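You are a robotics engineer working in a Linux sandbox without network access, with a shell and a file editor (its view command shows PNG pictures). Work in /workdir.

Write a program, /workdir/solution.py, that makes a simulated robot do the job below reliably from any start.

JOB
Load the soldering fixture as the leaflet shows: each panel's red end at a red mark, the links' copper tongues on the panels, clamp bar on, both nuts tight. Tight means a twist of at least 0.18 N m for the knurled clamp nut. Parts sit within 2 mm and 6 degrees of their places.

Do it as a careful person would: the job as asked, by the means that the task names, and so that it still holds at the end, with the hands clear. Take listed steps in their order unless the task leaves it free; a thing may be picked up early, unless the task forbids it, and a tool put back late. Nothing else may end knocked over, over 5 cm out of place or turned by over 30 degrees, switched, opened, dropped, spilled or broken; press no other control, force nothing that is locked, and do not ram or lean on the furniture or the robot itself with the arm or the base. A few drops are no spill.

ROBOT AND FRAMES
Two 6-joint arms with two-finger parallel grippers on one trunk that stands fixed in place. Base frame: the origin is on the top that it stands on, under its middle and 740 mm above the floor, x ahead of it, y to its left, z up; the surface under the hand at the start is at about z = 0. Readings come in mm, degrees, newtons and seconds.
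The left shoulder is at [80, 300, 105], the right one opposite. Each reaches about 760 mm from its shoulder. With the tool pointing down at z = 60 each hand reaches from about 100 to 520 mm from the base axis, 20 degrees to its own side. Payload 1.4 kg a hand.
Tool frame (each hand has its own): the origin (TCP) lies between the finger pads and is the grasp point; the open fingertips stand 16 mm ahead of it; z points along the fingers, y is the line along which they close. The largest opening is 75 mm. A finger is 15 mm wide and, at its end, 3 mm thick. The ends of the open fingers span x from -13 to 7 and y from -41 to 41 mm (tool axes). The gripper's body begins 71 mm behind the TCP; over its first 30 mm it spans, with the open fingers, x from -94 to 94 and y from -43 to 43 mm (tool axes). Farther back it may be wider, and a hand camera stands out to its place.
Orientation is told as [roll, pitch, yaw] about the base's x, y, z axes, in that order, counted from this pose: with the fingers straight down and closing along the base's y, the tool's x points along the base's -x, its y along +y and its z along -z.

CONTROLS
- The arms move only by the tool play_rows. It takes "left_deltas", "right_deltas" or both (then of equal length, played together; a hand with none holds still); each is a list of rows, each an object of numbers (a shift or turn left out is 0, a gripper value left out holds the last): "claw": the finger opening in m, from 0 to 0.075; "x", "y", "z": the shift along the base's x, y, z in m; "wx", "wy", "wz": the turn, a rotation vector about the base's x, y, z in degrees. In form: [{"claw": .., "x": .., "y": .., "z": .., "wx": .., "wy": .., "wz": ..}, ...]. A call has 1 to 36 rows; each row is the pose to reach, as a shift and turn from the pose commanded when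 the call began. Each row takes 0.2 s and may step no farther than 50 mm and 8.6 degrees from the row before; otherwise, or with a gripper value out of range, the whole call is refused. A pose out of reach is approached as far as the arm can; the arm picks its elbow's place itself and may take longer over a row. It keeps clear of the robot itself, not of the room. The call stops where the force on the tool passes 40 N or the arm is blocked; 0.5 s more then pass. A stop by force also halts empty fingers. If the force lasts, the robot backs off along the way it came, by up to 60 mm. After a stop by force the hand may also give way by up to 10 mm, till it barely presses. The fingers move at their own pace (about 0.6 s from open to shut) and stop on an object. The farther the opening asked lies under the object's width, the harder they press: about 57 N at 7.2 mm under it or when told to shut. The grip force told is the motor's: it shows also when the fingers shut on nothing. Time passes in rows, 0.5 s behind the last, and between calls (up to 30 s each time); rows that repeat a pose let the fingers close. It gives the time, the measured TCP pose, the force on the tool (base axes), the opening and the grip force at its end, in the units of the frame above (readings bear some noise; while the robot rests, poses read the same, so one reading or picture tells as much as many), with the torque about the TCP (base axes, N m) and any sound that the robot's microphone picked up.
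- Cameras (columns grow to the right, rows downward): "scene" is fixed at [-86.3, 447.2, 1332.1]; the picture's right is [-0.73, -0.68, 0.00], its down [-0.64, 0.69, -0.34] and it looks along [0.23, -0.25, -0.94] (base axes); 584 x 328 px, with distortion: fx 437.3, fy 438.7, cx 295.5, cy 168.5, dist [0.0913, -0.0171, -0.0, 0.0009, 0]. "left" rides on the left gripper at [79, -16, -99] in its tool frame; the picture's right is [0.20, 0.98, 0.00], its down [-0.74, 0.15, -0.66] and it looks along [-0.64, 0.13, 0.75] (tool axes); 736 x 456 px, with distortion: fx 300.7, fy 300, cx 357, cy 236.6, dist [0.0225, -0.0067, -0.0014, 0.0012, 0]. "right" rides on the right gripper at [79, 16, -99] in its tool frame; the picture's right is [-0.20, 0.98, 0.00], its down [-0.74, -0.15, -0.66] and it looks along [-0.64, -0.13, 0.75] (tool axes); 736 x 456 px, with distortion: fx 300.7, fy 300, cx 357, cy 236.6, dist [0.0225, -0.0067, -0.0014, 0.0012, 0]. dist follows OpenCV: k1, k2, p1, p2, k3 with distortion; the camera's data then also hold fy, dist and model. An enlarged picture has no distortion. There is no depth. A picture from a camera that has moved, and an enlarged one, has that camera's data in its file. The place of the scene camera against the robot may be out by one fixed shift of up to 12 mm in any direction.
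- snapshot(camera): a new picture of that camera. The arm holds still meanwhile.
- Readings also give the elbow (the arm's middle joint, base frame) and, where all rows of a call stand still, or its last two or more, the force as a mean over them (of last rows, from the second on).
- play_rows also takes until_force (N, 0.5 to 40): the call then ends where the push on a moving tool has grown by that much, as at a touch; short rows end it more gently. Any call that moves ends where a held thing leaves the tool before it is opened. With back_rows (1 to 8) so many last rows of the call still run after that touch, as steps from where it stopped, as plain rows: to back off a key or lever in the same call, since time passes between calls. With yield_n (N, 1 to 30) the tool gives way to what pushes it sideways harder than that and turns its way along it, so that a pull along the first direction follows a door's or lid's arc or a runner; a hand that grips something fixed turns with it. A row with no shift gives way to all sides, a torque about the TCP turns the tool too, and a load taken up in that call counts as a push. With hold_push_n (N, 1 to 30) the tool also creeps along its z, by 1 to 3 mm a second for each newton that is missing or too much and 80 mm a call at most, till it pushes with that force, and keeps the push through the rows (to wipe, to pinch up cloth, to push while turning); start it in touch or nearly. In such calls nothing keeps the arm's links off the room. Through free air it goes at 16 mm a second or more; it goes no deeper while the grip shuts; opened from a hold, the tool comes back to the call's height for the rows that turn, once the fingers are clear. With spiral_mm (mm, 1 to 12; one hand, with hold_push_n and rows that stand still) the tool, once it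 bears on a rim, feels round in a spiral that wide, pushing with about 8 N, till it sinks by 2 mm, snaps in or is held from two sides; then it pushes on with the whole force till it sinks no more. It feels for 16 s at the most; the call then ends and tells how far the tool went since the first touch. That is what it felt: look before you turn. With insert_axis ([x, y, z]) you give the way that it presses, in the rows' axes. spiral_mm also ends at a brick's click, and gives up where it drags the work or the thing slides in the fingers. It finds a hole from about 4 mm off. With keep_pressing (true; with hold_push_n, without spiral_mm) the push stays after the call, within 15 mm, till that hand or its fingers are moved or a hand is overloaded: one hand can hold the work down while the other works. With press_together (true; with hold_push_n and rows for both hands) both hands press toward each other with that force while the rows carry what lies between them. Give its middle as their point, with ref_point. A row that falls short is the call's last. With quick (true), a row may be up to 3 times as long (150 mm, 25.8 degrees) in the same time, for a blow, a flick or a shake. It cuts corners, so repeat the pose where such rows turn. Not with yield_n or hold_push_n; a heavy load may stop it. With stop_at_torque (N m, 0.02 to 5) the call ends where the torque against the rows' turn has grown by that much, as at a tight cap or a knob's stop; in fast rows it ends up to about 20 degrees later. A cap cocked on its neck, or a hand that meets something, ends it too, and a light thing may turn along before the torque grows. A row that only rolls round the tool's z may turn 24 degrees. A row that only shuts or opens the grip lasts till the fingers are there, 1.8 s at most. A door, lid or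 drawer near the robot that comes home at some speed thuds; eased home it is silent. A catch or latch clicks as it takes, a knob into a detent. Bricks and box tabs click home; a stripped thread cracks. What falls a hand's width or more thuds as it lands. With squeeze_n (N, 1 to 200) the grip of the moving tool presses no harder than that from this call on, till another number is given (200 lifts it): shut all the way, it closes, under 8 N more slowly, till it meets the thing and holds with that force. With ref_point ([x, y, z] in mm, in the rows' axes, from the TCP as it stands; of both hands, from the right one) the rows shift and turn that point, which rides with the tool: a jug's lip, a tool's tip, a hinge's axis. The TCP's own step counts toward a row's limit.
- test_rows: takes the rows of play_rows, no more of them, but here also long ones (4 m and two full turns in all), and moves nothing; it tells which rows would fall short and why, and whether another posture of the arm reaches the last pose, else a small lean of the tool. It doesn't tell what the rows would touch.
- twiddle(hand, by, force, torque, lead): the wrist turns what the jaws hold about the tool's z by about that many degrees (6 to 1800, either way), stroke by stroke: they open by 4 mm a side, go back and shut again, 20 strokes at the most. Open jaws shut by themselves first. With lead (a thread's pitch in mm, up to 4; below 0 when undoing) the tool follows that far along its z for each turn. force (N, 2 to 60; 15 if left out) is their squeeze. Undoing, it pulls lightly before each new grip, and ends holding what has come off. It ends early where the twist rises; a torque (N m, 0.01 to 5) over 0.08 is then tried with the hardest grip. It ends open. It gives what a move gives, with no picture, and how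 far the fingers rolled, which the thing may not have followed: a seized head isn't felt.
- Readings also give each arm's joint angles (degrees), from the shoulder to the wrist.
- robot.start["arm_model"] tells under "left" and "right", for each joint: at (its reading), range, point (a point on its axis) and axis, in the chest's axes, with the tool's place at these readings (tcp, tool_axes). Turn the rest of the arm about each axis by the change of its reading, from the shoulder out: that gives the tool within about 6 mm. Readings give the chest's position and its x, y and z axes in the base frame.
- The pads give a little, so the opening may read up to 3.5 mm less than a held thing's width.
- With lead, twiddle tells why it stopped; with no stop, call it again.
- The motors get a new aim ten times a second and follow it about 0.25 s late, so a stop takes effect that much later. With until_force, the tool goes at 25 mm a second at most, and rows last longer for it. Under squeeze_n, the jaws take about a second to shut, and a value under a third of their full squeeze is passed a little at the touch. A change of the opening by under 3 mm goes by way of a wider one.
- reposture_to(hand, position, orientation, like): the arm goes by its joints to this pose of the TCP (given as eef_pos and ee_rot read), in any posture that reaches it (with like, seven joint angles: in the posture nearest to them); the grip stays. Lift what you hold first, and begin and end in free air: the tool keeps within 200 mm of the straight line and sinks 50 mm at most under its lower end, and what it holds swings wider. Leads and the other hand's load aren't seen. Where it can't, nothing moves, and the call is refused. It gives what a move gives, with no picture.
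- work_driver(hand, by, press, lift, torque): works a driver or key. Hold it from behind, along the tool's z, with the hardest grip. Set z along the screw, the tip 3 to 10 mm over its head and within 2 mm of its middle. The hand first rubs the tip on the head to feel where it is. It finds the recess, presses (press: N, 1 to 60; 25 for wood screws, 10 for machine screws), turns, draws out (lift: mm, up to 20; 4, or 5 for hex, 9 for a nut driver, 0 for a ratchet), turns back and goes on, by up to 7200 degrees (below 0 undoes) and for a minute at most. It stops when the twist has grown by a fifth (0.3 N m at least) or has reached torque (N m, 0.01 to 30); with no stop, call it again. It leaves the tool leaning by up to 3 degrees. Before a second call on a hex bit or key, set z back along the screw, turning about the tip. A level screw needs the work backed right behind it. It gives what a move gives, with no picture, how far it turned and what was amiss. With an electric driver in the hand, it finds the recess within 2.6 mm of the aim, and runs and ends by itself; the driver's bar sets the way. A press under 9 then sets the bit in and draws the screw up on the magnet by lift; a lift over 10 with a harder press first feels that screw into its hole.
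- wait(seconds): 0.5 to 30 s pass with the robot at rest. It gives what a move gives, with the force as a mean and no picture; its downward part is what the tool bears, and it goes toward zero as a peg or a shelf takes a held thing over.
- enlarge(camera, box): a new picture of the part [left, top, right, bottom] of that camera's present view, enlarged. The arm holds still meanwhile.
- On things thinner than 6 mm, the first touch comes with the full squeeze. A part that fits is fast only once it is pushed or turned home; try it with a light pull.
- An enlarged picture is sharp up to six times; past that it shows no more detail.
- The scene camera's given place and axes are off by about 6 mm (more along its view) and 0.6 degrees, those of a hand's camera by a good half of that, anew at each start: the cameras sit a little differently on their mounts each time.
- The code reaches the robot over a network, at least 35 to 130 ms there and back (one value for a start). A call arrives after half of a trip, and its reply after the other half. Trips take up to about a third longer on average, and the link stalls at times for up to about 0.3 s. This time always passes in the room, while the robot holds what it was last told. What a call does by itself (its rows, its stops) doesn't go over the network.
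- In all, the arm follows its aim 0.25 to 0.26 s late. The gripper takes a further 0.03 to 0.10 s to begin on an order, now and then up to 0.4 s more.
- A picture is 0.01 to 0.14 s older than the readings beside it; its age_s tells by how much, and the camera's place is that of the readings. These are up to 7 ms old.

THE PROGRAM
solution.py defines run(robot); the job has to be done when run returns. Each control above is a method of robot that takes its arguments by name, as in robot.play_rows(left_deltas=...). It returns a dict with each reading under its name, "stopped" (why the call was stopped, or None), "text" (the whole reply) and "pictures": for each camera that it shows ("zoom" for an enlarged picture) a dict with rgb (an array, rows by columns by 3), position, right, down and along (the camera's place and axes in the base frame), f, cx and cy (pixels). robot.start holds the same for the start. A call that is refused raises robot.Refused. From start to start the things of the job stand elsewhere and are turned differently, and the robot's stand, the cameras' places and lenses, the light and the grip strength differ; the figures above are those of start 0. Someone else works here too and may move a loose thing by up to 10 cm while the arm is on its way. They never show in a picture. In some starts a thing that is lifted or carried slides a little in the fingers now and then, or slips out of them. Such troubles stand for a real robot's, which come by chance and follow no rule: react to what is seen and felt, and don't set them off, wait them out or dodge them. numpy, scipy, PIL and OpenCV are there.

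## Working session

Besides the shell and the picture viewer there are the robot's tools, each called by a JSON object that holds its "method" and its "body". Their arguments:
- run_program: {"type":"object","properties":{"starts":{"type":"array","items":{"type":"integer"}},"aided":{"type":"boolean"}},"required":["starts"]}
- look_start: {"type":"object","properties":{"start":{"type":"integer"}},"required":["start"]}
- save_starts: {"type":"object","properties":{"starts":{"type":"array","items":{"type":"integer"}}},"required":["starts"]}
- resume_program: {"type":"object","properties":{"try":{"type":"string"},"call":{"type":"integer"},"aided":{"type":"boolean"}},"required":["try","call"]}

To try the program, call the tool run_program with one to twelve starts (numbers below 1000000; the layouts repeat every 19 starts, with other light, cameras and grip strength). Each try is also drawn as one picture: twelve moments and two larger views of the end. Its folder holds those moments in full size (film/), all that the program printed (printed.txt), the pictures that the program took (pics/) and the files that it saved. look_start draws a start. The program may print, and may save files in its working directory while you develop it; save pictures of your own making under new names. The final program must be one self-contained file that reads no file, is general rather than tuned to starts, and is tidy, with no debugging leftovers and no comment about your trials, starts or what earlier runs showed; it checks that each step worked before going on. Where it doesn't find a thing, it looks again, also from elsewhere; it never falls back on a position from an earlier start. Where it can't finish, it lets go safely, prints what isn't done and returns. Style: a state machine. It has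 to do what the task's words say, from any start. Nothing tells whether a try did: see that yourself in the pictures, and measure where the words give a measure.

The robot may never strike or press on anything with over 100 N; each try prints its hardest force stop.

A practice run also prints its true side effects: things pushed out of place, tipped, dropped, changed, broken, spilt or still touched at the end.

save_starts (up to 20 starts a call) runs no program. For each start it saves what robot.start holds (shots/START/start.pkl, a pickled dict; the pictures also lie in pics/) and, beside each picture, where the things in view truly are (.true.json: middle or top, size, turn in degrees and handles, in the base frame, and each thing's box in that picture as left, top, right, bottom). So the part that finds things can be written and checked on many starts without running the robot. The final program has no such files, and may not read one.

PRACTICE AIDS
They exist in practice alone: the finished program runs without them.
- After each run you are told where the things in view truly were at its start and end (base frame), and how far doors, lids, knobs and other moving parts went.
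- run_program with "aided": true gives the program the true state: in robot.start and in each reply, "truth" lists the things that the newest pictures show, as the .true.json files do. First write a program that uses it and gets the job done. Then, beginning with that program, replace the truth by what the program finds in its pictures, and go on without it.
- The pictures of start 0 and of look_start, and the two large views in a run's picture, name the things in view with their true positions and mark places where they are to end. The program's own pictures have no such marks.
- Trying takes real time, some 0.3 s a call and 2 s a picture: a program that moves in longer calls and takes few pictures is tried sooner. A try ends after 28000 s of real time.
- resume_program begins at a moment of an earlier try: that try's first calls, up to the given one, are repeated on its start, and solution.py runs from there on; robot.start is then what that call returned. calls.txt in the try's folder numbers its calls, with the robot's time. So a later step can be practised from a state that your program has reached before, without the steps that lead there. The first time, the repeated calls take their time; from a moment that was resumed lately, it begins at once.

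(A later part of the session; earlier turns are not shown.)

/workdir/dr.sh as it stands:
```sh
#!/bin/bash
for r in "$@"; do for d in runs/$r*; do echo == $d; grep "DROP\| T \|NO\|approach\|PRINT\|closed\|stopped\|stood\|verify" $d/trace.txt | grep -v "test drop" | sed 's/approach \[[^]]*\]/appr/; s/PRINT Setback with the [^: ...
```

```bash
cd /workdir; ./dr.sh 057 058
```

```text
== runs/057_start49
214 NOT FOUND [246, -578, 15]
216     T | link 246 -578 15 y-100 t90
216 SETBACK the part is not where it was.
222 appr right (234 -575 15 y81 t89)->(349 -534 6 y-60 t89) lean90 False c30
222     T | link 246 -578 15 y-100 t90
227 closed 71
234 stood [ 1 -1 2 -0 -0 0] [-0 -0 3]
241 appr right (350 -534 8 y-59 t90)->(397 -481 1 y120 t16) lean54 False c30
241     T | link 339 -538 11 y120 t90
247 closed 70
254 stood [ 1 -0 2 0 -0 0] [-0 1. 1]
260 appr right (398 -480 1 y119 t1)->(340 -520 0 y-150 t0) lean14 False c21
260     T | link 394 -482 11 y-61 t0
266 closed 11 [-0 -0 0 0 -0 0. ] [-2 1 0] 35
273 DROP (280 -145 89 y-90 t180)
273     T | link 267 -142 34 y92 t90
284 appr right (279 -140 30 y-88 t91)->(137 -178 1 y60 t17) lean54 False c30
284     T | link 267 -142 34 y92 t90
290 closed 71
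294 reach ["right hand out of reach, approached as far as the arm can: row 1 (row 1: the arm would meet the robot's body
295 reach ["right hand out of reach, approached as far as the arm can: row 4 (row 4: the arm would meet the robot's body
295 stood [ 1 -0 42 0 0 -0] [-0 -0 -0]
317 appr right (96 -177 3 y50 t3)->(302 -103 12 y89 t0) lean14 True c22
317     T | panel 262 -181 29 y0 t65 | link 103 -181 11 y-129 t180
320 SETBACK the part does not lie under the hand as it seemed to.
337 appr right (96 -179 2 y-129 t2)->(302 -103 12 y89 t0) lean14 True c31
337     T | panel 262 -181 29 y0 t65 | link 103 -181 11 y-129 t180
341 closed 11 [ 0 1 0 0 -0 0] [-0 -0 1] 36
348 DROP (251 -283 90 y0 t180)
348     T | panel 262 -181 29 y0 t65 | link 262 -280 32 y-100 t138
355 appr right (248 -277 31 y-99 t44)->(140 -180 0 y-120 t0) lean22 False c30
355     T | panel 262 -181 29 y0 t65 | link 262 -280 32 y-100 t138
361 closed 71
364 reach ["right hand out of reach, approached as far as the arm can: row 2 (row 2: the arm would meet the robot's body
366 reach ["right hand out of reach, approached as far as the arm can: row 4 (row 4: the arm would meet the robot's body
366 stood [-0 0 17 -0 0. 0] [-0 1. 0]
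384 appr right (134 -180 2 y-118 t2)->(302 -103 12 y89 t0) lean14 True c25
384     T | panel 262 -181 29 y0 t65 | link 142 -181 11 y-118 t180
388 closed 11 [-0 0 -0 -0 -0 -0] [-0 -0 1] 32
395 DROP (276 -185 90 y90 t180)
395     T | panel 262 -180 29 y0 t66 | link 284 -192 43 y-80 t95
432 NOT FOUND [284, -192, 43]
435 appr right (213 -462 6 y77 t1)->(302 -103 12 y89 t0) lean0 True c6
435     T | panel 262 -180 29 y0 t66 | link 284 -192 43 y-80 t95
440 closed 11 [ 0 -0 1 0 -0 -0. ] [0 0 1] 34
447 DROP (326 -79 89 y180 t180)
447     T | panel 262 -180 29 y0 t66 | link 351 -86 23 y-170 t0 | link 284 -192 43 y-80 t95
484 NOT FOUND [284, -192, 43]
488 appr right (351 -91 12 y9 t0)->(302 -103 12 y89 t0) lean0 True c2
488     T | panel 262 -180 29 y0 t66 | link 351 -86 23 y-170 t0 | link 284 -192 43 y-80 t95
492 closed 11 [ 0 -0 1 0. -0 -0] [ 0 -0 -0] 34
499 DROP (376 -231 89 y0 t180)
499     T | panel 262 -180 29 y0 t66 | link 380 -235 11 y-65 t2 | link 284 -192 43 y-80 t95
534 NOT FOUND [284, -192, 43]
538 appr right (385 -232 1 y114 t2)->(302 -103 12 y89 t0) lean0 True c12
538     T | panel 262 -180 29 y0 t66 | link 380 -235 11 y-65 t2 | link 284 -192 43 y-80 t95
542 closed 11 [ 0 -0. 1 0 -0 -0] [-0 -0 0] 35
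550 DROP (356 -292 89 y-90 t180)
550     T | panel 262 -180 29 y0 t66 | link 349 -298 20 y73 t46 | link 284 -192 43 y-80 t95
587 NOT FOUND [284, -192, 43]
591 appr right (352 -297 33 y75 t136)->(391 -464 9 y-60 t62) lean99 False c30
591     T | panel 262 -180 29 y0 t66 | link 349 -298 20 y73 t46 | link 284 -192 43 y-80 t95
601 closed 71
609 stood [ 2 1 1 0 -1 0] [ 1 -1 -0]
617 appr right (403 -452 24 y118 t138)->(360 -510 10 y180 t64) lean101 False c30
617     T | panel 262 -180 29 y0 t66 | link 403 -453 9 y-61 t138 | link 284 -192 43 y-80 t95
623 closed 71
628 stood [-1 0 7 -0 0 0] [-1 0 2]
635 appr right (359 -505 3 y179 t0)->(340 -580 0 y30 t0) lean0 False c7
635     T | panel 262 -180 29 y0 t66 | link 360 -510 11 y0 t0 | link 284 -192 43 y-80 t95
640 closed 11 [-0 -0 -0 0 0 -0] [-2. -0 0] 34
647 DROP (342 -219 89 y0 t180)
647     T | panel 262 -180 29 y0 t66 | link 368 -217 21 y1 t16 | link 284 -192 43 y-80 t95
685 NOT FOUND [284, -192, 43]
689 appr right (363 -209 11 y-179 t16)->(380 -440 0 y90 t0) lean14 False c15
689     T | panel 262 -180 29 y0 t66 | link 368 -217 21 y1 t16 | link 284 -192 43 y-80 t95
693 closed 11 [ 0 -1 0 -0 -0. -0] [-3 -1. 0. ] 34
700 DROP (360 -34 89 y0 t180)
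700     T | panel 262 -180 29 y0 t66 | link 365 -28 11 y-33 t0 | link 284 -192 43 y-80 t95
736 NOT FOUND [284, -192, 43]
740 appr right (368 -22 2 y147 t0)->(302 -103 12 y89 t0) lean14 True c11
740     T | panel 262 -180 29 y0 t66 | link 365 -28 11 y-33 t0 | link 284 -192 43 y-80 t95
746 closed 11 [-1 2 -1 0 0 0] [-1 -0 1] 34
769 verify v556 (300 -103 13 y90 t0) sh0 n99 m82 d[-0 -0 -0 -0. -0 0]
769 PRINT real s 1082 cpu 135 calls 769
== runs/058_start46
134 DROP (297 -315 75 y0 t180)
134     T | panel 334 -330 10 y-41 t15
142 appr right (331 -330 8 y140 t15)->(262 -304 20 y179 t0) lean14 True c62
142     T | panel 334 -330 10 y-41 t15
150 closed 20 [-5 -6 -4 -1 0 0] [ 1. 2 21] 21
150 SETBACK the fingers did not close on the part.
157 appr right (329 -335 9 y132 t16)->(262 -304 20 y179 t0) lean0 True c70
157     T | panel 332 -336 11 y-49 t16
164 closed 35 [ 6 3 -1 0 -1 -0] [ 0 -2 7] 22
171 DROP (281 -136 75 y0 t180)
171     T | panel 284 -129 28 y119 t0 | p bar 379 -147 6 y-96 t0
179 appr right (284 -127 25 y-61 t0)->(262 -304 20 y179 t0) lean0 True c3
179     T | panel 284 -129 28 y119 t0 | p bar 379 -147 6 y-96 t0
183 closed 35 [-2 -0 1. -0 0 -0] [-0 0 0] 23
189 DROP (306 -461 75 y0 t180)
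189     T | panel 328 -455 7 y-70 t12 | p bar 379 -147 6 y-96 t0
197 appr right (327 -454 4 y110 t6)->(262 -304 20 y179 t0) lean0 True c41
197     T | panel 328 -455 7 y-70 t12 | p bar 379 -147 6 y-96 t0
204 closed 0 [ 6 3 3 -0 -1 -0] [-0 -1 16] 37
204 SETBACK the fingers did not close on the part.
212 appr right (357 -438 0 y106 t0)->(262 -304 20 y179 t0) lean0 True c1
212     T | panel 357 -438 2 y-74 t0 | link 134 -444 15 y-86 t0 | link 182 -462 15 y-71 t0 | link 196 -546 15 y-86 t0 | 
217 closed 35 [ 1 -0 -0 0 -0 -0] [-0 -0 4] 21
223 DROP (217 -480 78 y90 t180)
223     T | panel 224 -485 18 y28 t25 | link 134 -444 15 y-86 t0 | link 182 -462 15 y-71 t0 | link 196 -546 15 y-86 t0 |
237     T | panel 224 -485 18 y28 t25 | link 134 -444 15 y-86 t0 | link 182 -462 15 y-71 t0 | link 196 -546 15 y-86 t0 |
237 SETBACK the part is not where it was.
274 NOT FOUND [224, -485, 18]
278 appr left (189 41 14 y93 t0)->(340 60 0 y120 t0) lean0 False c12
278     T | panel 224 -485 18 y28 t25 | link 134 -444 15 y-86 t0 | link 182 -462 15 y-71 t0 | link 196 -546 15 y-86 t0 |
283 closed 35 [-0 -0 1 -0 -0 0] [ 0 -0 0] 22
288 DROP (180 -121 75 y0 t180)
288     T | panel 224 -485 18 y28 t25 | panel 182 -103 9 y180 t14 | link 134 -444 15 y-86 t0 | link 182 -462 15 y-71 t0 
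345     T | panel 224 -485 18 y28 t25 | panel 182 -103 9 y180 t14 | link 134 -444 15 y-86 t0 | link 182 -462 15 y-71 t0 
345 SETBACK the part is not where it was.
370     T | panel 224 -485 18 y28 t25 | panel 182 -103 9 y180 t14 | link 134 -444 15 y-86 t0 | link 182 -462 15 y-71 t0 
370 SETBACK the part is not where it was.
394     T | panel 224 -485 18 y28 t25 | panel 182 -103 9 y180 t14 | link 134 -444 15 y-86 t0 | link 182 -462 15 y-71 t0 
394 SETBACK the part is not where it was.
418     T | panel 224 -485 18 y28 t25 | panel 182 -103 9 y180 t14 | link 134 -444 15 y-86 t0 | link 182 -462 15 y-71 t0 
418 SETBACK the part is not where it was.
442     T | panel 224 -485 18 y28 t25 | panel 182 -103 9 y180 t14 | link 134 -444 15 y-86 t0 | link 182 -462 15 y-71 t0 
442 SETBACK the part is not where it was.
466     T | panel 224 -485 18 y28 t25 | panel 182 -103 9 y180 t14 | link 134 -444 15 y-86 t0 | link 182 -462 15 y-71 t0 
466 SETBACK the part is not where it was.
489     T | panel 224 -485 18 y28 t25 | panel 182 -103 9 y180 t14 | link 134 -444 15 y-86 t0 | link 182 -462 15 y-71 t0 
489 SETBACK the part is not where it was.
520 appr right (181 -99 10 y-0 t9)->(262 -304 20 y179 t0) lean0 True c1
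520     T | panel 224 -485 18 y28 t25 | panel 182 -103 9 y180 t14 | link 134 -444 15 y-86 t0 | link 182 -462 15 y-71 t0 
527 closed 35 [-0. -1 2. 0 0 -0] [ 0 -1 2] 23
533 DROP (296 -219 75 y-45 t180)
533     T | panel 224 -485 18 y28 t25 | panel 341 -236 14 y48 t0 | link 134 -444 15 y-86 t0 | link 182 -462 15 y-71 t0 |
541 appr right (340 -236 10 y-131 t0)->(262 -304 20 y179 t0) lean0 True c65
541     T | panel 224 -485 18 y28 t25 | panel 341 -236 14 y48 t0 | link 134 -444 15 y-86 t0 | link 182 -462 15 y-71 t0 |
547 closed 35 [-1 0 -2 0 0 0] [-0 0 7. ] 25
554 DROP (295 -392 75 y-90 t180)
554     T | panel 224 -485 18 y28 t25 | panel 276 -394 12 y-137 t11 | link 134 -444 15 y-86 t0 | link 182 -462 15 y-71 t
575 appr right (275 -394 9 y42 t9)->(262 -304 20 y179 t0) lean0 True c22
575     T | panel 224 -485 18 y28 t25 | panel 276 -394 12 y-137 t11 | link 134 -444 15 y-86 t0 | link 182 -462 15 y-71 t
582 closed 35 [-1 -1 -3 -0 0 -0] [-5 -2 14] 21
589 DROP (323 -237 75 y0 t180)
589     T | panel 224 -485 18 y27 t25 | panel 331 -220 14 y17 t0 | link 134 -444 15 y-86 t0 | link 183 -461 15 y-71 t0 |
597 appr right (329 -219 12 y-163 t0)->(262 -304 20 y179 t0) lean14 True c43
597     T | panel 224 -485 18 y27 t25 | panel 331 -220 14 y17 t0 | link 134 -444 15 y-86 t0 | link 183 -461 15 y-71 t0 |
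603 closed 35 [ 0 -2 -1 -0 0 0] [2 0 5. ] 23
614 verify v486 (260 -305 20 y179 t0) sh1 n153 m153 d[ 0 -0 -0 -0 0 -0. ]
614 PRINT real s 666 cpu 82 calls 614
```

```bash
cd /workdir && wc -l src/*.py && cat build.sh && cat cfg.py && ls
```

```text
   101 src/a_geom.py
   288 src/b_shape.py
    63 src/c_things.py
   205 src/d_find.py
   125 src/e_kin.py
   237 src/f_arm.py
   208 src/g_bench.py
   260 src/h_plan.py
   594 src/i_job.py
  2081 total
#!/bin/bash
# build.sh [extra files...] : joins the sources (and any test files) into solution.py; without extras the trace lines go
cd /workdir
python3 - "$@" <<'P'
import glob,sys,re
t='\n\n\n'.join(open(f).read().strip('\n') for f in sorted(glob.glob('src/*.py'))+sys.argv[1:])+'\n'
if not sys.argv[1:]: t=re.sub(r'(?m)^ *trace\(.*\n','',t)
open('solution.py','w').write(t)
P
python3 -m py_compile solution.py && wc -l solution.py
CFG={}
__pycache__
build.sh
cfg.py
cfg_drop.py
cfg_loosen.py
cfg_wedge.py
dev.py
dr.sh
ed.py
lib0.py
mont.py
mv.py
pics
rd.py
rec.py
refit.py
runs
sb.sh
shots
show.py
solution.py
src
src_bak_053
src_v035
start0
t1.py
t2.py
t3.py
t4.py
t5.py
t_a.py
t_b.py
t_bias.py
t_c.py
t_cal.py
t_cal2.py
t_cal3.py
t_conv.py
t_fall.py
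t_find.py
t_fing.py
t_fix.py
t_fixall.py
t_insp.py
t_job.py
t_k2.py
t_kin.py
t_links.py
t_p2.py
t_parts.py
t_plan.py
t_rect.py
t_refit.py
t_refit2.py
t_refit3.py
t_refit4.py
t_rim.py
t_step.py
t_steps.py
tr.sh
tt.py
view
x_body.py
x_survey.py
```

```bash
cd /workdir && cat src/i_job.py
```

```text
# ----------------------------------------------------------------------------------------------
# The job, as a state machine. Each state is a method that returns the next state.
# ----------------------------------------------------------------------------------------------

MOST_SETBACKS = 10       # for one place
THREAD_START = 6.0       # how far over its seat a nut sits when it is put on
THREAD_PITCH = 1.0
TIGHT_READING = 0.33     # N m: the twist asked for, the wrist's own friction and a margin
ROCKING_PUSH = 18.0      # N: keeps the tray down while a jammed link is rocked
ROCKING_TORQUE = 1.1     # N m: keeps the levering fingertip under the force that is allowed


class State(enum.Enum):
    FIT_CAMERAS = enum.auto()
    FIND_FIXTURE = enum.auto()
    CALIBRATE_ARMS = enum.auto()
    SURVEY = enum.auto()
    CHOOSE = enum.auto()
    SEARCH = enum.auto()
    APPROACH = enum.auto()
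    SHOVE = enum.auto()
    STAND_UP = enum.auto()
    LOOSEN = enum.auto()
    GRASP = enum.auto()
    CARRY = enum.auto()
    SET_DOWN = enum.auto()
    SEAT = enum.auto()
    TIGHTEN = enum.auto()
    VERIFY = enum.auto()
    INSPECT = enum.auto()
    RECOVER = enum.auto()
    FINISH = enum.auto()
    DONE = enum.auto()


class Job:
    def __init__(self, robot):
        self.bench = Bench()
        readings = dict(robot.start)
        self.arms = [Arm(robot, side, readings, self.bench.calibration) for side in ("left", "right")]
        self.place, self.plan = self.bench.places[0], None
        self.held = None     # the pose of the part in the hand, in the tool's frame
        self.failed_state = None
        self.last_seen = None     # where a part was when it went missing

    def run(self, state=State.FIT_CAMERAS):
        while state is not State.DONE:
            trace("STATE", self, state)
            try:
                state = getattr(self, state.name.lower())()
            except Setback as setback:
                print(f"Setback with the {self.place.name}: {setback}.")
                self.place.setbacks += 1
                if state is not State.RECOVER:
                    self.failed_state = state
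                state = State.RECOVER if self.place.setbacks <= MOST_SETBACKS + 2 else State.FINISH

    @property
    def arm(self):
        """The arm at work."""
        return self.arms[0]

    @property
    def kind(self):
        return self.place.kind

    def use(self, arm):
        """Makes this the arm at work, with the other one out of its way."""
        if arm is not self.arm:
            self.arms.reverse()
        self.arms[1].park()

    def look_from(self, arm, pose):
        self.use(arm)
        arm.travel(pose, ROAMING_HEIGHT, FULL_OPENING)
        return arm.look()

    # Getting to know the robot and the bench.

    def fit_cameras(self):
        for arm in self.arms:
            for swing, roll in ((25, -90), (50, -45), (75, -90), (40, 0), (0, -90)):
                arm.travel(arm.lookout(swing, roll=roll), ROAMING_HEIGHT, FULL_OPENING)
                if arm.fit_mount(arm.look()):
                    break
            trace("mount", arm.side, swing, difference(arm.mount, arm.given_mount))
        return State.FIND_FIXTURE

    def find_fixture(self):
        for radius, swing, arm in itertools.product((240, 310), (-10, -40, 20, -60, 45), self.arms):
            view = self.look_from(arm, arm.lookout(swing, radius))
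            fit = find_fixture(view, angle_doubt=4.0)
            trace("find", view, fit)
            if fit:
                self.bench.calibration.begin(fit.world, self.arms)
                return State.CALIBRATE_ARMS
        print("The fixture was not found.")
        return State.FINISH

    def calibrate_arms(self):
        points = apply(self.bench.fixture, list(itertools.product((-55, 0, 55), range(-170, 171, 34), [PLATE_TOP])))
        for arm in list(self.arms):
            sightings = 0
            for pose in itertools.islice(lookouts(arm, points), 7):
                view = self.look_from(arm, pose)
                fit = find_fixture(view, 2.0 if sightings else 4.0, near=self.bench.fixture)
                trace("calibrate", view, fit)
                if fit:
                    self.bench.calibration.add(arm, inverse(arm.mount @ fit.pose))
                    view.pose = arm.pose @ arm.mount
                    self.bench.scan(view)
                    sightings += 1
                if sightings == 3:
                    break
        return State.SURVEY

    def look_for(self, kinds, middle, reach, looks):
        for arm, pose in itertools.islice(search_round(self.arms, self.arm, middle, reach), looks):
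            if not any(self.bench.lacks(kind) for kind in kinds):
                break
            self.bench.scan(self.look_from(arm, pose))

    def survey(self):
        self.look_for(KINDS, place_of(self.bench.fixture), reach=450, looks=12)
        return State.CHOOSE

    # Fetching a part.

    def choose(self):
        self.place = next((place for place in self.bench.places if not place.filled), self.place)
        if self.place.filled or self.place.setbacks > MOST_SETBACKS:
            return State.FINISH
        if self.place.screwing_arm:
            return State.TIGHTEN
        if self.bench.lacks(self.kind) and self.last_seen is not None or not self.bench.loose(self.kind):
            return State.SEARCH
        self.plan = choose_plan(self.bench, self.arms, self.place)
        trace("plan", self.place.name, self.plan)
        if not self.plan:
            self.bench.parts = [part for part in self.bench.parts if part.kind is not self.kind]
            self.place.setbacks += 2
            raise Setback(f"no {self.kind.name} is within reach")
        return State.APPROACH

    def search(self):
        middle, reach = (place_of(self.bench.fixture), 450) if self.last_seen is None else (self.last_seen, 110)
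        self.look_for([self.kind], middle, reach, looks=14)
        self.last_seen = None
        if not self.bench.loose(self.kind):
            print(f"A {self.kind.name} was not found.")
            self.place.setbacks += 4
        return State.CHOOSE

    def lose(self, part, near):
        self.bench.forget(part)
        self.last_seen, self.plan = near * (1, 1, 0), None

    def approach(self):
        self.use(self.plan.arm)
        part, before = self.plan.part, place_of(self.plan.part.pose)
        part.merit = 0.0
        view = self.look_from(self.arm, at_height(part.pose @ self.plan.grasp, ROAMING_HEIGHT))
        gaps = {seen: length(place_of(seen.pose) - before) for seen in self.bench.scan(view) if seen.kind is self.kind}
        if min(gaps.values(), default=math.inf) > (150 if self.kind is BARS else 45):
            self.lose(part, before)
            raise Setback("the part is not where it was")
        part = min(gaps, key=gaps.get)
        self.arm.set_opening(self.kind.opening)
        plan = plan_for(self.bench, self.arms, part, self.place, takers=[self.arm])
        trace("approach", place_of(part.pose) - before, plan)
        if not plan:
            raise Setback("the part lies otherwise than it seemed to")
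        self.plan = plan
        if self.kind.has_fallen(part.pose):
            return State.STAND_UP
        if self.kind is BARS and part.pose[2, 3] < 9 and crowding(self.bench, part, part.pose @ plan.grasp) > 20:
            return State.SHOVE
        return State.LOOSEN if part.jammed else State.GRASP

    def shove(self):
        """The bar lies so close to something that no finger fits between: moves it on the table."""
        bar = self.plan.part
        plan = shove_plan(self.bench, self.arms, bar)
        trace("shove", plan, plan and plan.grasp)
        if not plan:
            raise Setback("there is no room for the fingers beside the bar")
        arm, way, self.plan, bar.merit = plan.arm, inverse(bar.pose) @ plan.goal, plan, 0.0
        opening = BARS.opening if abs(plan.grasp[0, 3]) < BARS.radius else 0
        self.bench.scan(self.look_from(arm, at_height(bar.pose @ plan.grasp, ROAMING_HEIGHT)))
        arm.move(shift(z=BARS.height + 5) @ bar.pose @ plan.grasp, opening)
        arm.settle(level(bar.pose, 0) @ plan.grasp, 1.5)
        arm.set_opening(0, squeeze_n=BARS.squeeze)
        bar.pose = level(bar.pose, 0) @ way
        arm.settle(bar.pose @ plan.grasp, 6)
        trace("shoved", difference(bar.pose @ plan.grasp, arm.pose), arm.force, arm.opening)
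        arm.set_opening(opening)
        arm.move(shift(z=BARS.height + 10) @ arm.pose)
        self.place.setbacks += 1
        return State.CHOOSE

    def straddle(self, opening):
        """Brings the fingers down on both sides of a fallen part, which may be almost as long as they are apart."""
        arm, part, grasp = self.arm, self.plan.part, self.plan.grasp
        arm.travel(shift(z=26) @ part.pose @ grasp, ROAMING_HEIGHT, opening)
        for attempt in range(12):
            self.see_under_hand(part, tilt_doubt=5)
            grip = part.pose @ grasp
            trace("straddle", apply(inverse(grip), place_of(arm.pose)))
            if abs(apply(inverse(grip), place_of(arm.pose))[1]) < 0.6 + 0.1 * attempt + (FULL_OPENING - opening) / 10:
                arm.settle(grip, 1.5)
                trace("  down", difference(arm.pose, grip), arm.force)
                if arm.pose[2, 3] < grip[2, 3] + 4:
                    return
            arm.move(shift(z=21) @ grip, pace=6)
        raise Setback("the fingers do not get round the fallen part")

    def stand_up(self):
        """Takes a fallen part at both ends of the axis that it has tipped about, and turns it back."""
        arm, plan = self.arm, self.plan
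        width = 2 * self.kind.shape.corners[:, 0].max()
        opening = min(width + 16, FULL_OPENING)
        self.straddle(opening)
        arm.set_opening(0, squeeze_n=self.kind.squeeze)
        trace("closed", arm.opening)
        if abs(arm.opening - width) > 4:
            raise Setback("the fingers did not close on the fallen part")
        arm.travel(shift(z=10) @ plan.goal @ plan.grasp, ROAMING_HEIGHT + 5)
        arm.touch_down(plan.goal @ plan.grasp)
        trace("stood", difference(arm.pose, plan.goal @ plan.grasp), arm.force)
        arm.set_opening(opening)
        arm.move(shift(z=30) @ arm.pose, pace=10)
        plan.part.pose, plan.part.merit, plan.part.rim = plan.goal, 0.0, ()
        self.place.setbacks += 0.5
        return State.CHOOSE

    def hover(self):
        """Goes to just over the part and finds it anew from there."""
        kind, part = self.kind, self.plan.part
        over = part.pose @ self.plan.grasp @ shift(z=kind.tip_height - kind.height - 7)
        self.arm.travel(over, ROAMING_HEIGHT, kind.opening)
        return self.see_under_hand(part, tilt_doubt=kind.doubt[3] / 2)

    def see_under_hand(self, part, tilt_doubt):
        view, kind = self.arm.look(place_of(part.pose)), part.kind
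        fit = locate(view, kind.shape, kind.either_way(part.pose), (4, 4, 3, tilt_doubt, tilt_doubt, 3), span=10)
        trace("pregrasp", view, fit, part.pose)
        if not good(fit, 0.6) or abs(difference(fit.world, part.pose)[5]) > 20:
            raise Setback("the part does not lie under the hand as it seemed to")
        part.pose = fit.world
        return view

    def rock(self, way, wander):
        """Grips a link, levers it over a fingertip that rests on the tray, and back. Gives the torque that it took.

        wander: how it has moved with the tray so far; the rocking draws it back.
        """
        arm, torques = self.arm, []
        arm.settle(wander @ way[0], 2.0)
        with arm.pressing(ROCKING_PUSH) as press_to:
            press_to(wander @ way[0])
            arm.set_opening(0, squeeze_n=200)
            if not -4.5 < arm.opening - LINKS.width < 7:
                raise Setback("the fingers did not close on the link")
            for pose in way[1:]:
                press_to(pose)
                torques.append(abs(arm.tip_torque @ pose[:3, 0]))
                if torques[-1] > ROCKING_TORQUE:
                    break
            trace("rocked", np.array(torques) * 10, arm.force, difference(pose, arm.pose)[:3])
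            for pose in way[:len(torques):2][::-1]:
                press_to(pose)
            trace("  back", arm.tip_torque @ pose[:3, 0], arm.force, difference(pose, arm.pose)[:3])
        arm.set_opening(LINKS.width + 12)
        return max(torques)

    def draw_outward(self, part):
        """Draws a jammed link, and the tray with it, just far enough from the arm's base to be rocked."""
        arm, grip = self.arm, part.pose @ self.plan.grasp
        outward = unit(arm.extent(grip)[0] - arm.linkage.base[:2])
        needed = next((mm for mm in range(0, 24, 2) if rocking_ways(arm, shift(*mm * outward) @ part.pose)), 24)
        part.pose = shift(*(needed + 6) * outward) @ part.pose
        arm.settle(grip, 1.5)
        arm.set_opening(0, squeeze_n=LINKS.squeeze)
        arm.settle(part.pose @ self.plan.grasp, 2.0)
        arm.set_opening(LINKS.opening)

    def loosen(self):
        """A link that lies across the tray's rim may be jammed on it: rocks it until it gives easily."""
        arm, part, easy_strokes = self.arm, self.plan.part, 0
        self.hover()
        if not rocking_ways(arm, part.pose):
            self.draw_outward(part)
        origin = level(part.pose, 0)
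        for way in itertools.islice(itertools.cycle(rocking_ways(arm, origin)), 40):
            torque = self.rock(way, level(part.pose, 0) @ inverse(origin))
            self.see_under_hand(part, tilt_doubt=8)
            easy_strokes = easy_strokes + 1 if torque < 0.4 * ROCKING_TORQUE else 0
            if easy_strokes == 2:
                arm.move(shift(z=LINKS.height + 7) @ arm.pose)
                return State.GRASP
        raise Setback("the link is jammed on the tray's rim")

    def grasp(self):
        arm, kind, part, grasp = self.arm, self.kind, self.plan.part, self.plan.grasp
        before = self.hover()
        goal = part.pose @ grasp
        if length(apply(inverse(goal), place_of(arm.pose))[:2]) > 3:
            arm.settle(goal @ shift(z=kind.tip_height - kind.height - 5), 2.0)
        arm.settle(goal, 1.2)
        if lies_flat(kind, part.pose):
            arm.move(shift(z=-3) @ goal)
        trace("at grasp", difference(goal, arm.pose), arm.force)
        arm.set_opening(0, squeeze_n=kind.squeeze)
        trace("closed", arm.opening, difference(goal, arm.pose), arm.force, arm.readings[arm.side + "_finger_force"])
        self.held = inverse(grasp)
        if not self.holding():
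            raise Setback("the fingers did not close on the part")
        if kind is LINKS:
            arm.move(goal @ shift(z=-17), pace=6)
            part.jammed = tray_follows(before, arm.look(place_of(part.pose)), part.pose, arm.pose @ self.held)
        if part.jammed:
            arm.move(goal, pace=4)
            self.let_go()
            self.place.setbacks += 2
            return State.CHOOSE
        return State.CARRY

    def holding(self):
        return self.held is not None and -4.5 < self.arm.opening - self.kind.width < 2

    def carry(self):
        top = max(CARRY_HEIGHT, self.bench.assembly.corners[:, 2].max() + 9)
        goal = shift(z=self.kind.entry + 8 if self.plan.direct else 12) @ self.plan.goal
        self.arm.travel(goal @ inverse(self.held), top + inverse(self.held)[2, 3])
        return State.SEAT if self.plan.direct else State.SET_DOWN

    def see_held(self, view, others=()):
        """Finds how the part sits in the fingers; gives its pose in the base frame."""
        if not self.holding():
            raise Setback("the part has left the fingers")
        tool, shape = self.arm.pose, self.kind.shape
        doubt = (3, 3, 3, 2.5, 2.5, 2) if self.kind is NUTS else (4, 0.6, 2.5, 0.8, 3, 0.7)
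        fit = locate(view, shape, [tool @ self.held], doubt, others, span=5)
        if not good(fit, 0.85):
            pivots = [tool @ shift(z=10) @ turn(y=angle) @ shift(z=drop - 10) @ self.held
                      for angle in (-24, -12, 0, 12, 24) for drop in (0, 5)]
            fits = [fit, locate(view, shape, pivots, 2 * np.array(doubt), others, span=12.5, finalists=5)]
            fit = max(filter(None, fits), key=lambda fit: fit.merit, default=None)
        trace("held", view, fit, tool @ self.held)
        if not good(fit, 0.6, 18):
            raise Setback("the part is not seen in the fingers")
        self.held = inverse(tool) @ fit.world
        return fit.world

    def let_go(self):
        """Opens the fingers a little and lifts them clear of the part."""
        self.arm.set_opening(min(max(self.arm.opening, self.kind.width) + 10, FULL_OPENING))
        self.held = None
        rise = min(self.kind.height - self.kind.tip_height + 12, ROAMING_HEIGHT - self.arm.pose[2, 3])
        if rise > 0:
            self.arm.move(shift(z=rise) @ self.arm.pose, pace=12)

    def set_down(self):
        arm, part = self.arm, self.plan.part
        if self.failed_state is not State.SET_DOWN:
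            self.see_held(arm.look(place_of(arm.pose @ self.held)))
        goal = self.plan.goal @ inverse(self.held)
        goal = shift(z=max(0.0, -apply(goal, (0, 0, FINGER_TIP))[2])) @ goal
        arm.move(shift(z=3) @ goal, pace=6)
        arm.touch_down(goal)
        trace("set down", difference(goal, arm.pose), arm.force)
        self.let_go()
        part.pose, part.merit, part.rim, self.failed_state = self.plan.goal, 0.0, (), None
        self.place.setbacks += 0.5
        return State.CHOOSE

    # Putting a part in its place.

    def near_stud(self):
        """The top of the stud that is nearer to the resting arm."""
        return min(apply(self.bench.fixture, [(0, y, STUD_TOP) for y in (-STUD_Y, STUD_Y)]),
                   key=lambda stud: length(stud - self.arms[1].linkage.base))

    def see_bar_end(self, bar):
        """The hand that holds the bar sees neither hole, so the other one corrects its pose on the fixture."""
        helper, bench = self.arms[1], self.bench
        view = helper.look(0.8 * self.near_stud() + 0.2 * place_of(bench.fixture), zoom=2.2)
        hand = finger_shape(BARS.width), self.arm.pose
        fixture = bench.sight_fixture(helper, view, [hand, (BAR, bench.fixture @ bar)], learn=False)
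        fit = locate(view, BAR, [fixture @ bar @ shift(x) for x in range(-21, 22, 3)], (10, 0.4, 0.8, 0.5, 0.5, 0.15),
                     [hand, (bench.assembly, fixture)], finalists=5)
        trace("bar end", view, fit, fixture @ bar, fit and fit.spread)
        if not good(fit, 0.45, 20) or fit.spread[0] > 1.5:
            raise Setback("the bar's end is not seen")
        return inverse(fixture) @ fit.world

    def gauge(self, second_look=True):
        """Looks at the held part and the fixture together; gives the poses of both."""
        arm, bench = self.arm, self.bench
        if second_look:
            with contextlib.suppress(Setback):
                return self.gauge(second_look=False)
        view = arm.look(place_of(arm.pose @ self.held))
        fixture = bench.sight_fixture(arm, view, [(self.kind.shape, arm.pose @ self.held)])
        part = self.see_held(view, [(bench.assembly, fixture)])
        if self.kind is BARS:
            part = fixture @ self.see_bar_end(inverse(fixture) @ part)
            self.held = inverse(arm.pose) @ part
        return fixture, part

    def aim_part(self, fixture, part, height):
        """Moves the held part to this height over its place."""
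        self.arm.move(shift(z=height) @ self.place.home(fixture, part) @ inverse(self.held), pace=4)

    def lower(self, fixture, part):
        """Lowers a lined-up part, feeling for the way in; tells whether it went home, else lifts it again."""
        kind, place = self.kind, self.place
        bottom = THREAD_START if kind is NUTS else 0.0
        aim = height = place.error(fixture, part)[2]
        for _ in range(6):
            entered = height + kind.span * math.radians(abs(place.error(fixture, part)[4])) < kind.entry - 3.5
            deeper = min(aim - 2, bottom - 1.5 if entered else max(kind.entry - 8, bottom - 1.5))
            self.aim_part(fixture, part, height + deeper - aim)
            aim, (fixture, part) = deeper, self.gauge()
            height = place.error(fixture, part)[2]
            trace("push", place.error(fixture, part), aim, self.arm.force)
            if height - bottom < (kind.drop if height - aim > 4.5 else 0.8):
                if place.holds(fixture, shift(z=-height) @ part):
                    return True
            if height - aim > 9 or place.offset(fixture, part) > (3 if entered else 2 * kind.tolerance):
                break
        self.aim_part(fixture, part, height + kind.entry + 4 - aim)
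        return False

    def seat(self):
        """Lines the part up just over its guides, then lowers it; if it catches, starts over."""
        arm, helper, kind = *self.arms, self.kind
        if kind is BARS:
            points = self.near_stud() + box(-40, 40, -50, 50, -30, 0)
            poses = list(lookouts(helper, points, avoid=arm))[:3]
            helper.travel(poses[int(self.place.setbacks) % len(poses)], ROAMING_HEIGHT, FULL_OPENING)
        for attempt in range(20):
            fixture, part = self.gauge()
            height, offset = self.place.error(fixture, part)[2], self.place.offset(fixture, part)
            trace("seat", self.place.error(fixture, part), offset, arm.force)
            if offset > kind.tolerance + 0.04 * attempt or height > kind.entry + 4.5:
                self.aim_part(fixture, part, kind.entry + 2.5)
            elif self.lower(fixture, part):
                return State.TIGHTEN if kind is NUTS else State.VERIFY
        raise Setback("the part does not go into its place")

    def nut_height(self, expected):
        """Looks at the nut on its stud; gives the pose of its seat and how far over it the nut is."""
        bench = self.bench
        nut = self.place.pose @ shift(z=expected)
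        view = self.arm.look(place_of(bench.fixture @ nut))
        fixture = bench.sight_fixture(self.arm, view, [(NUT, bench.fixture @ nut)])
        fit = locate(view, NUT, [fixture @ nut], (0.2, 0.2, 4, 0.5, 0.5, 1), [(bench.assembly, fixture)])
        trace("nut", view, fit, fixture @ self.place.pose)
        if not good(fit, 0.6, 18) or length(self.place.error(fixture, fit.world)[:2]) > 1:
            self.place.screwing_arm, self.last_seen = None, place_of(fixture @ nut)
            raise Setback("the nut is not on its stud")
        return shift(*place_of(fixture @ self.place.pose)), self.place.error(fixture, fit.world)[2]

    def turn_nut(self, axis, step, rows):
        """Turns the gripped nut clockwise, following its thread; tells whether the hand is still centred on it."""
        arm = self.arm
        start = inverse(axis) @ arm.pose
        poses = [axis @ turn(z=-angle) @ shift(z=-THREAD_PITCH * angle / 360) @ start
                 for angle in step * np.arange(1, rows + 1)]
        arm.follow(list(itertools.takewhile(arm.can_reach, poses)))
        trace("turned", rows, difference(inverse(axis) @ arm.pose @ TOOL_DOWN, np.eye(4)), arm.force, arm.twist, arm.opening)
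        return length(difference(arm.pose, axis)[:2]) < 4.5

    def stroke(self, seat, height, squeeze):
        """Turns the nut briskly while it is well over the bar, then step by step. Tells whether it is tight."""
        arm = self.arm
        arm.swivel(seat, stroke_start(arm, seat @ shift(z=height)), NUTS.opening)
        arm.set_opening(0, squeeze_n=squeeze)
        if abs(arm.opening - NUTS.width) > 4:
            raise Setback("the fingers missed the nut")
        free_rows = int(np.clip((height - 0.2) / THREAD_PITCH * 360 / STROKE_STEP, 0, STROKE_ROWS))
        centred = self.turn_nut(seat, STROKE_STEP, free_rows)
        for _ in range(STROKE_ROWS - free_rows):
            if centred and arm.twist < TIGHT_READING:
                centred = self.turn_nut(seat, STROKE_STEP / 3, 2)
        tight = arm.twist >= TIGHT_READING
        arm.set_opening(NUTS.opening)
        return tight

    def tighten(self):
        """Turns the nut down until it bears on the bar and feels tight in two grips running."""
        place, height, proofs = self.place, THREAD_START, 0
        if self.held is None:
            self.use(place.screwing_arm)
            over = stroke_start(self.arm, self.bench.fixture @ place.pose @ shift(z=THREAD_START + 12))
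            self.arm.travel(over, ROAMING_HEIGHT, NUTS.opening)
            height = THREAD_START / 2
        else:
            self.turn_nut(shift(*place_of(self.arm.pose @ self.held)), 8, 12)
            self.arm.set_opening(NUTS.opening)
            self.bench.forget(self.plan.part)
            self.held, self.plan, place.screwing_arm = None, None, self.arm
        for stroke in range(32):
            if stroke < 2 or stroke % 4 == 0 or height < 0.9:
                seat, height = self.nut_height(height)
            if stroke == 4 and height > THREAD_START - 0.4:
                place.screwing_arm = None
                raise Setback("the nut does not take the thread")
            proofs = proofs + 1 if self.stroke(seat, height, squeeze=max(35, 2 * stroke)) else 0
            if proofs == 2:
                return State.VERIFY
            height = max(height - THREAD_PITCH * STROKE_STEP * STROKE_ROWS / 360, 0.0)
        raise Setback("the nut does not get tight")

    def verify(self):
        """Lets go and looks at the part from close by; where that view is unclear, an inspection decides."""
        arm, bench, place = self.arm, self.bench, self.place
        self.let_go()
        view = arm.look(place_of(bench.fixture @ place.pose))
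        fixture = bench.sight_fixture(arm, view, [(self.kind.shape, bench.fixture @ place.pose)])
        doubt = (1.5, 1.5, 3, 3, 3, 3) if self.kind is PANELS else (0.4, 0.4, 3, 0.7, 1, 1)
        fit = locate(view, self.kind.shape, [fixture @ place.pose], doubt, [(bench.assembly, fixture)])
        trace("verify", view, fit, fixture @ place.pose)
        certain = good(fit, 0.65, 18) and place.holds(fixture, fit.world)
        if good(fit, 0.9) and not place.holds(fixture, fit.world, slack=1.0):
            raise Setback("the part did not stay in its place")
        place.filled, place.play = True, inverse(fixture @ place.pose) @ fit.world if certain else shift()
        if self.plan:
            bench.forget(self.plan.part)
        self.plan = None
        bench.update_assembly()
        return State.CHOOSE if certain and (bench.open_places(self.kind) or self.kind is BARS) else State.INSPECT

    def inspect(self):
        """After each sort of part: is everything that was put in still there?"""
        bench = self.bench
        unchecked = [place for place in bench.places if place.filled and not bench.pinned(place)]
        for attempt in range(6):
            points = apply(bench.fixture, np.vstack([apply(place.pose, box(-25, 25, -15, 15, 0, 10))
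                                                     for place in unchecked]))
            arm = min(self.arms, key=lambda arm: length(points.mean(axis=0) - arm.linkage.base))
            view = self.look_from(arm, list(lookouts(arm, points))[max(attempt - 1, 0)])
            fixture = bench.sight_fixture(arm, view)
            unchecked = [place for place in unchecked if not bench.shows_filled(view, fixture, place)]
            trace("unchecked", [place.name for place in unchecked])
            if not unchecked:
                return State.CHOOSE
        for place in unchecked:
            print(f"The {place.name} is no longer in its place.")
            place.filled, place.setbacks = False, place.setbacks + 3
            self.last_seen = place_of(bench.fixture @ place.pose)
        bench.update_assembly()
        return State.CHOOSE

    # When a step has not worked, and the end.

    def recover(self):
        arm, bench = self.arm, self.bench
        if self.failed_state in (State.FIT_CAMERAS, State.FIND_FIXTURE, State.CALIBRATE_ARMS):
            return self.failed_state
        fetching = self.failed_state in (State.APPROACH, State.SHOVE, State.STAND_UP, State.LOOSEN, State.GRASP)
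        if self.plan and fetching:
            arm.failed_poses.append(self.plan.part.pose @ self.plan.grasp)
        if self.holding():
            arm.failed_poses.append(self.plan.goal @ self.plan.grasp)
            part = self.plan.part
            origin, part.pose = part.pose, arm.pose @ self.held
            self.plan = (relay_plan(bench, self.arms, part, self.place, [(arm, inverse(self.held), 0.0)])
                         or dataclasses.replace(self.plan, goal=origin, direct=False))
            part.pose = origin
            self.use(arm)
            return State.CARRY
        if self.plan and not fetching:
            self.lose(self.plan.part, place_of(arm.pose))
        self.let_go()
        bench.scan(self.look_from(arm, at_height(arm.pose, ROAMING_HEIGHT)))
        return State.CHOOSE

    def finish(self):
        with contextlib.suppress(Setback):
            if self.holding():
                self.arm.touch_down(at_height(self.arm.pose, FINGER_TIP))
            self.let_go()
        for arm in self.arms:
            with contextlib.suppress(Setback):
                arm.park()
        missing = [place.name for place in self.bench.places if not place.filled]
        print("Not done: " + ", ".join(missing) + "." if missing else "The fixture is loaded and both nuts are tight.")
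        return State.DONE


def run(robot):
    Job(robot).run()
```

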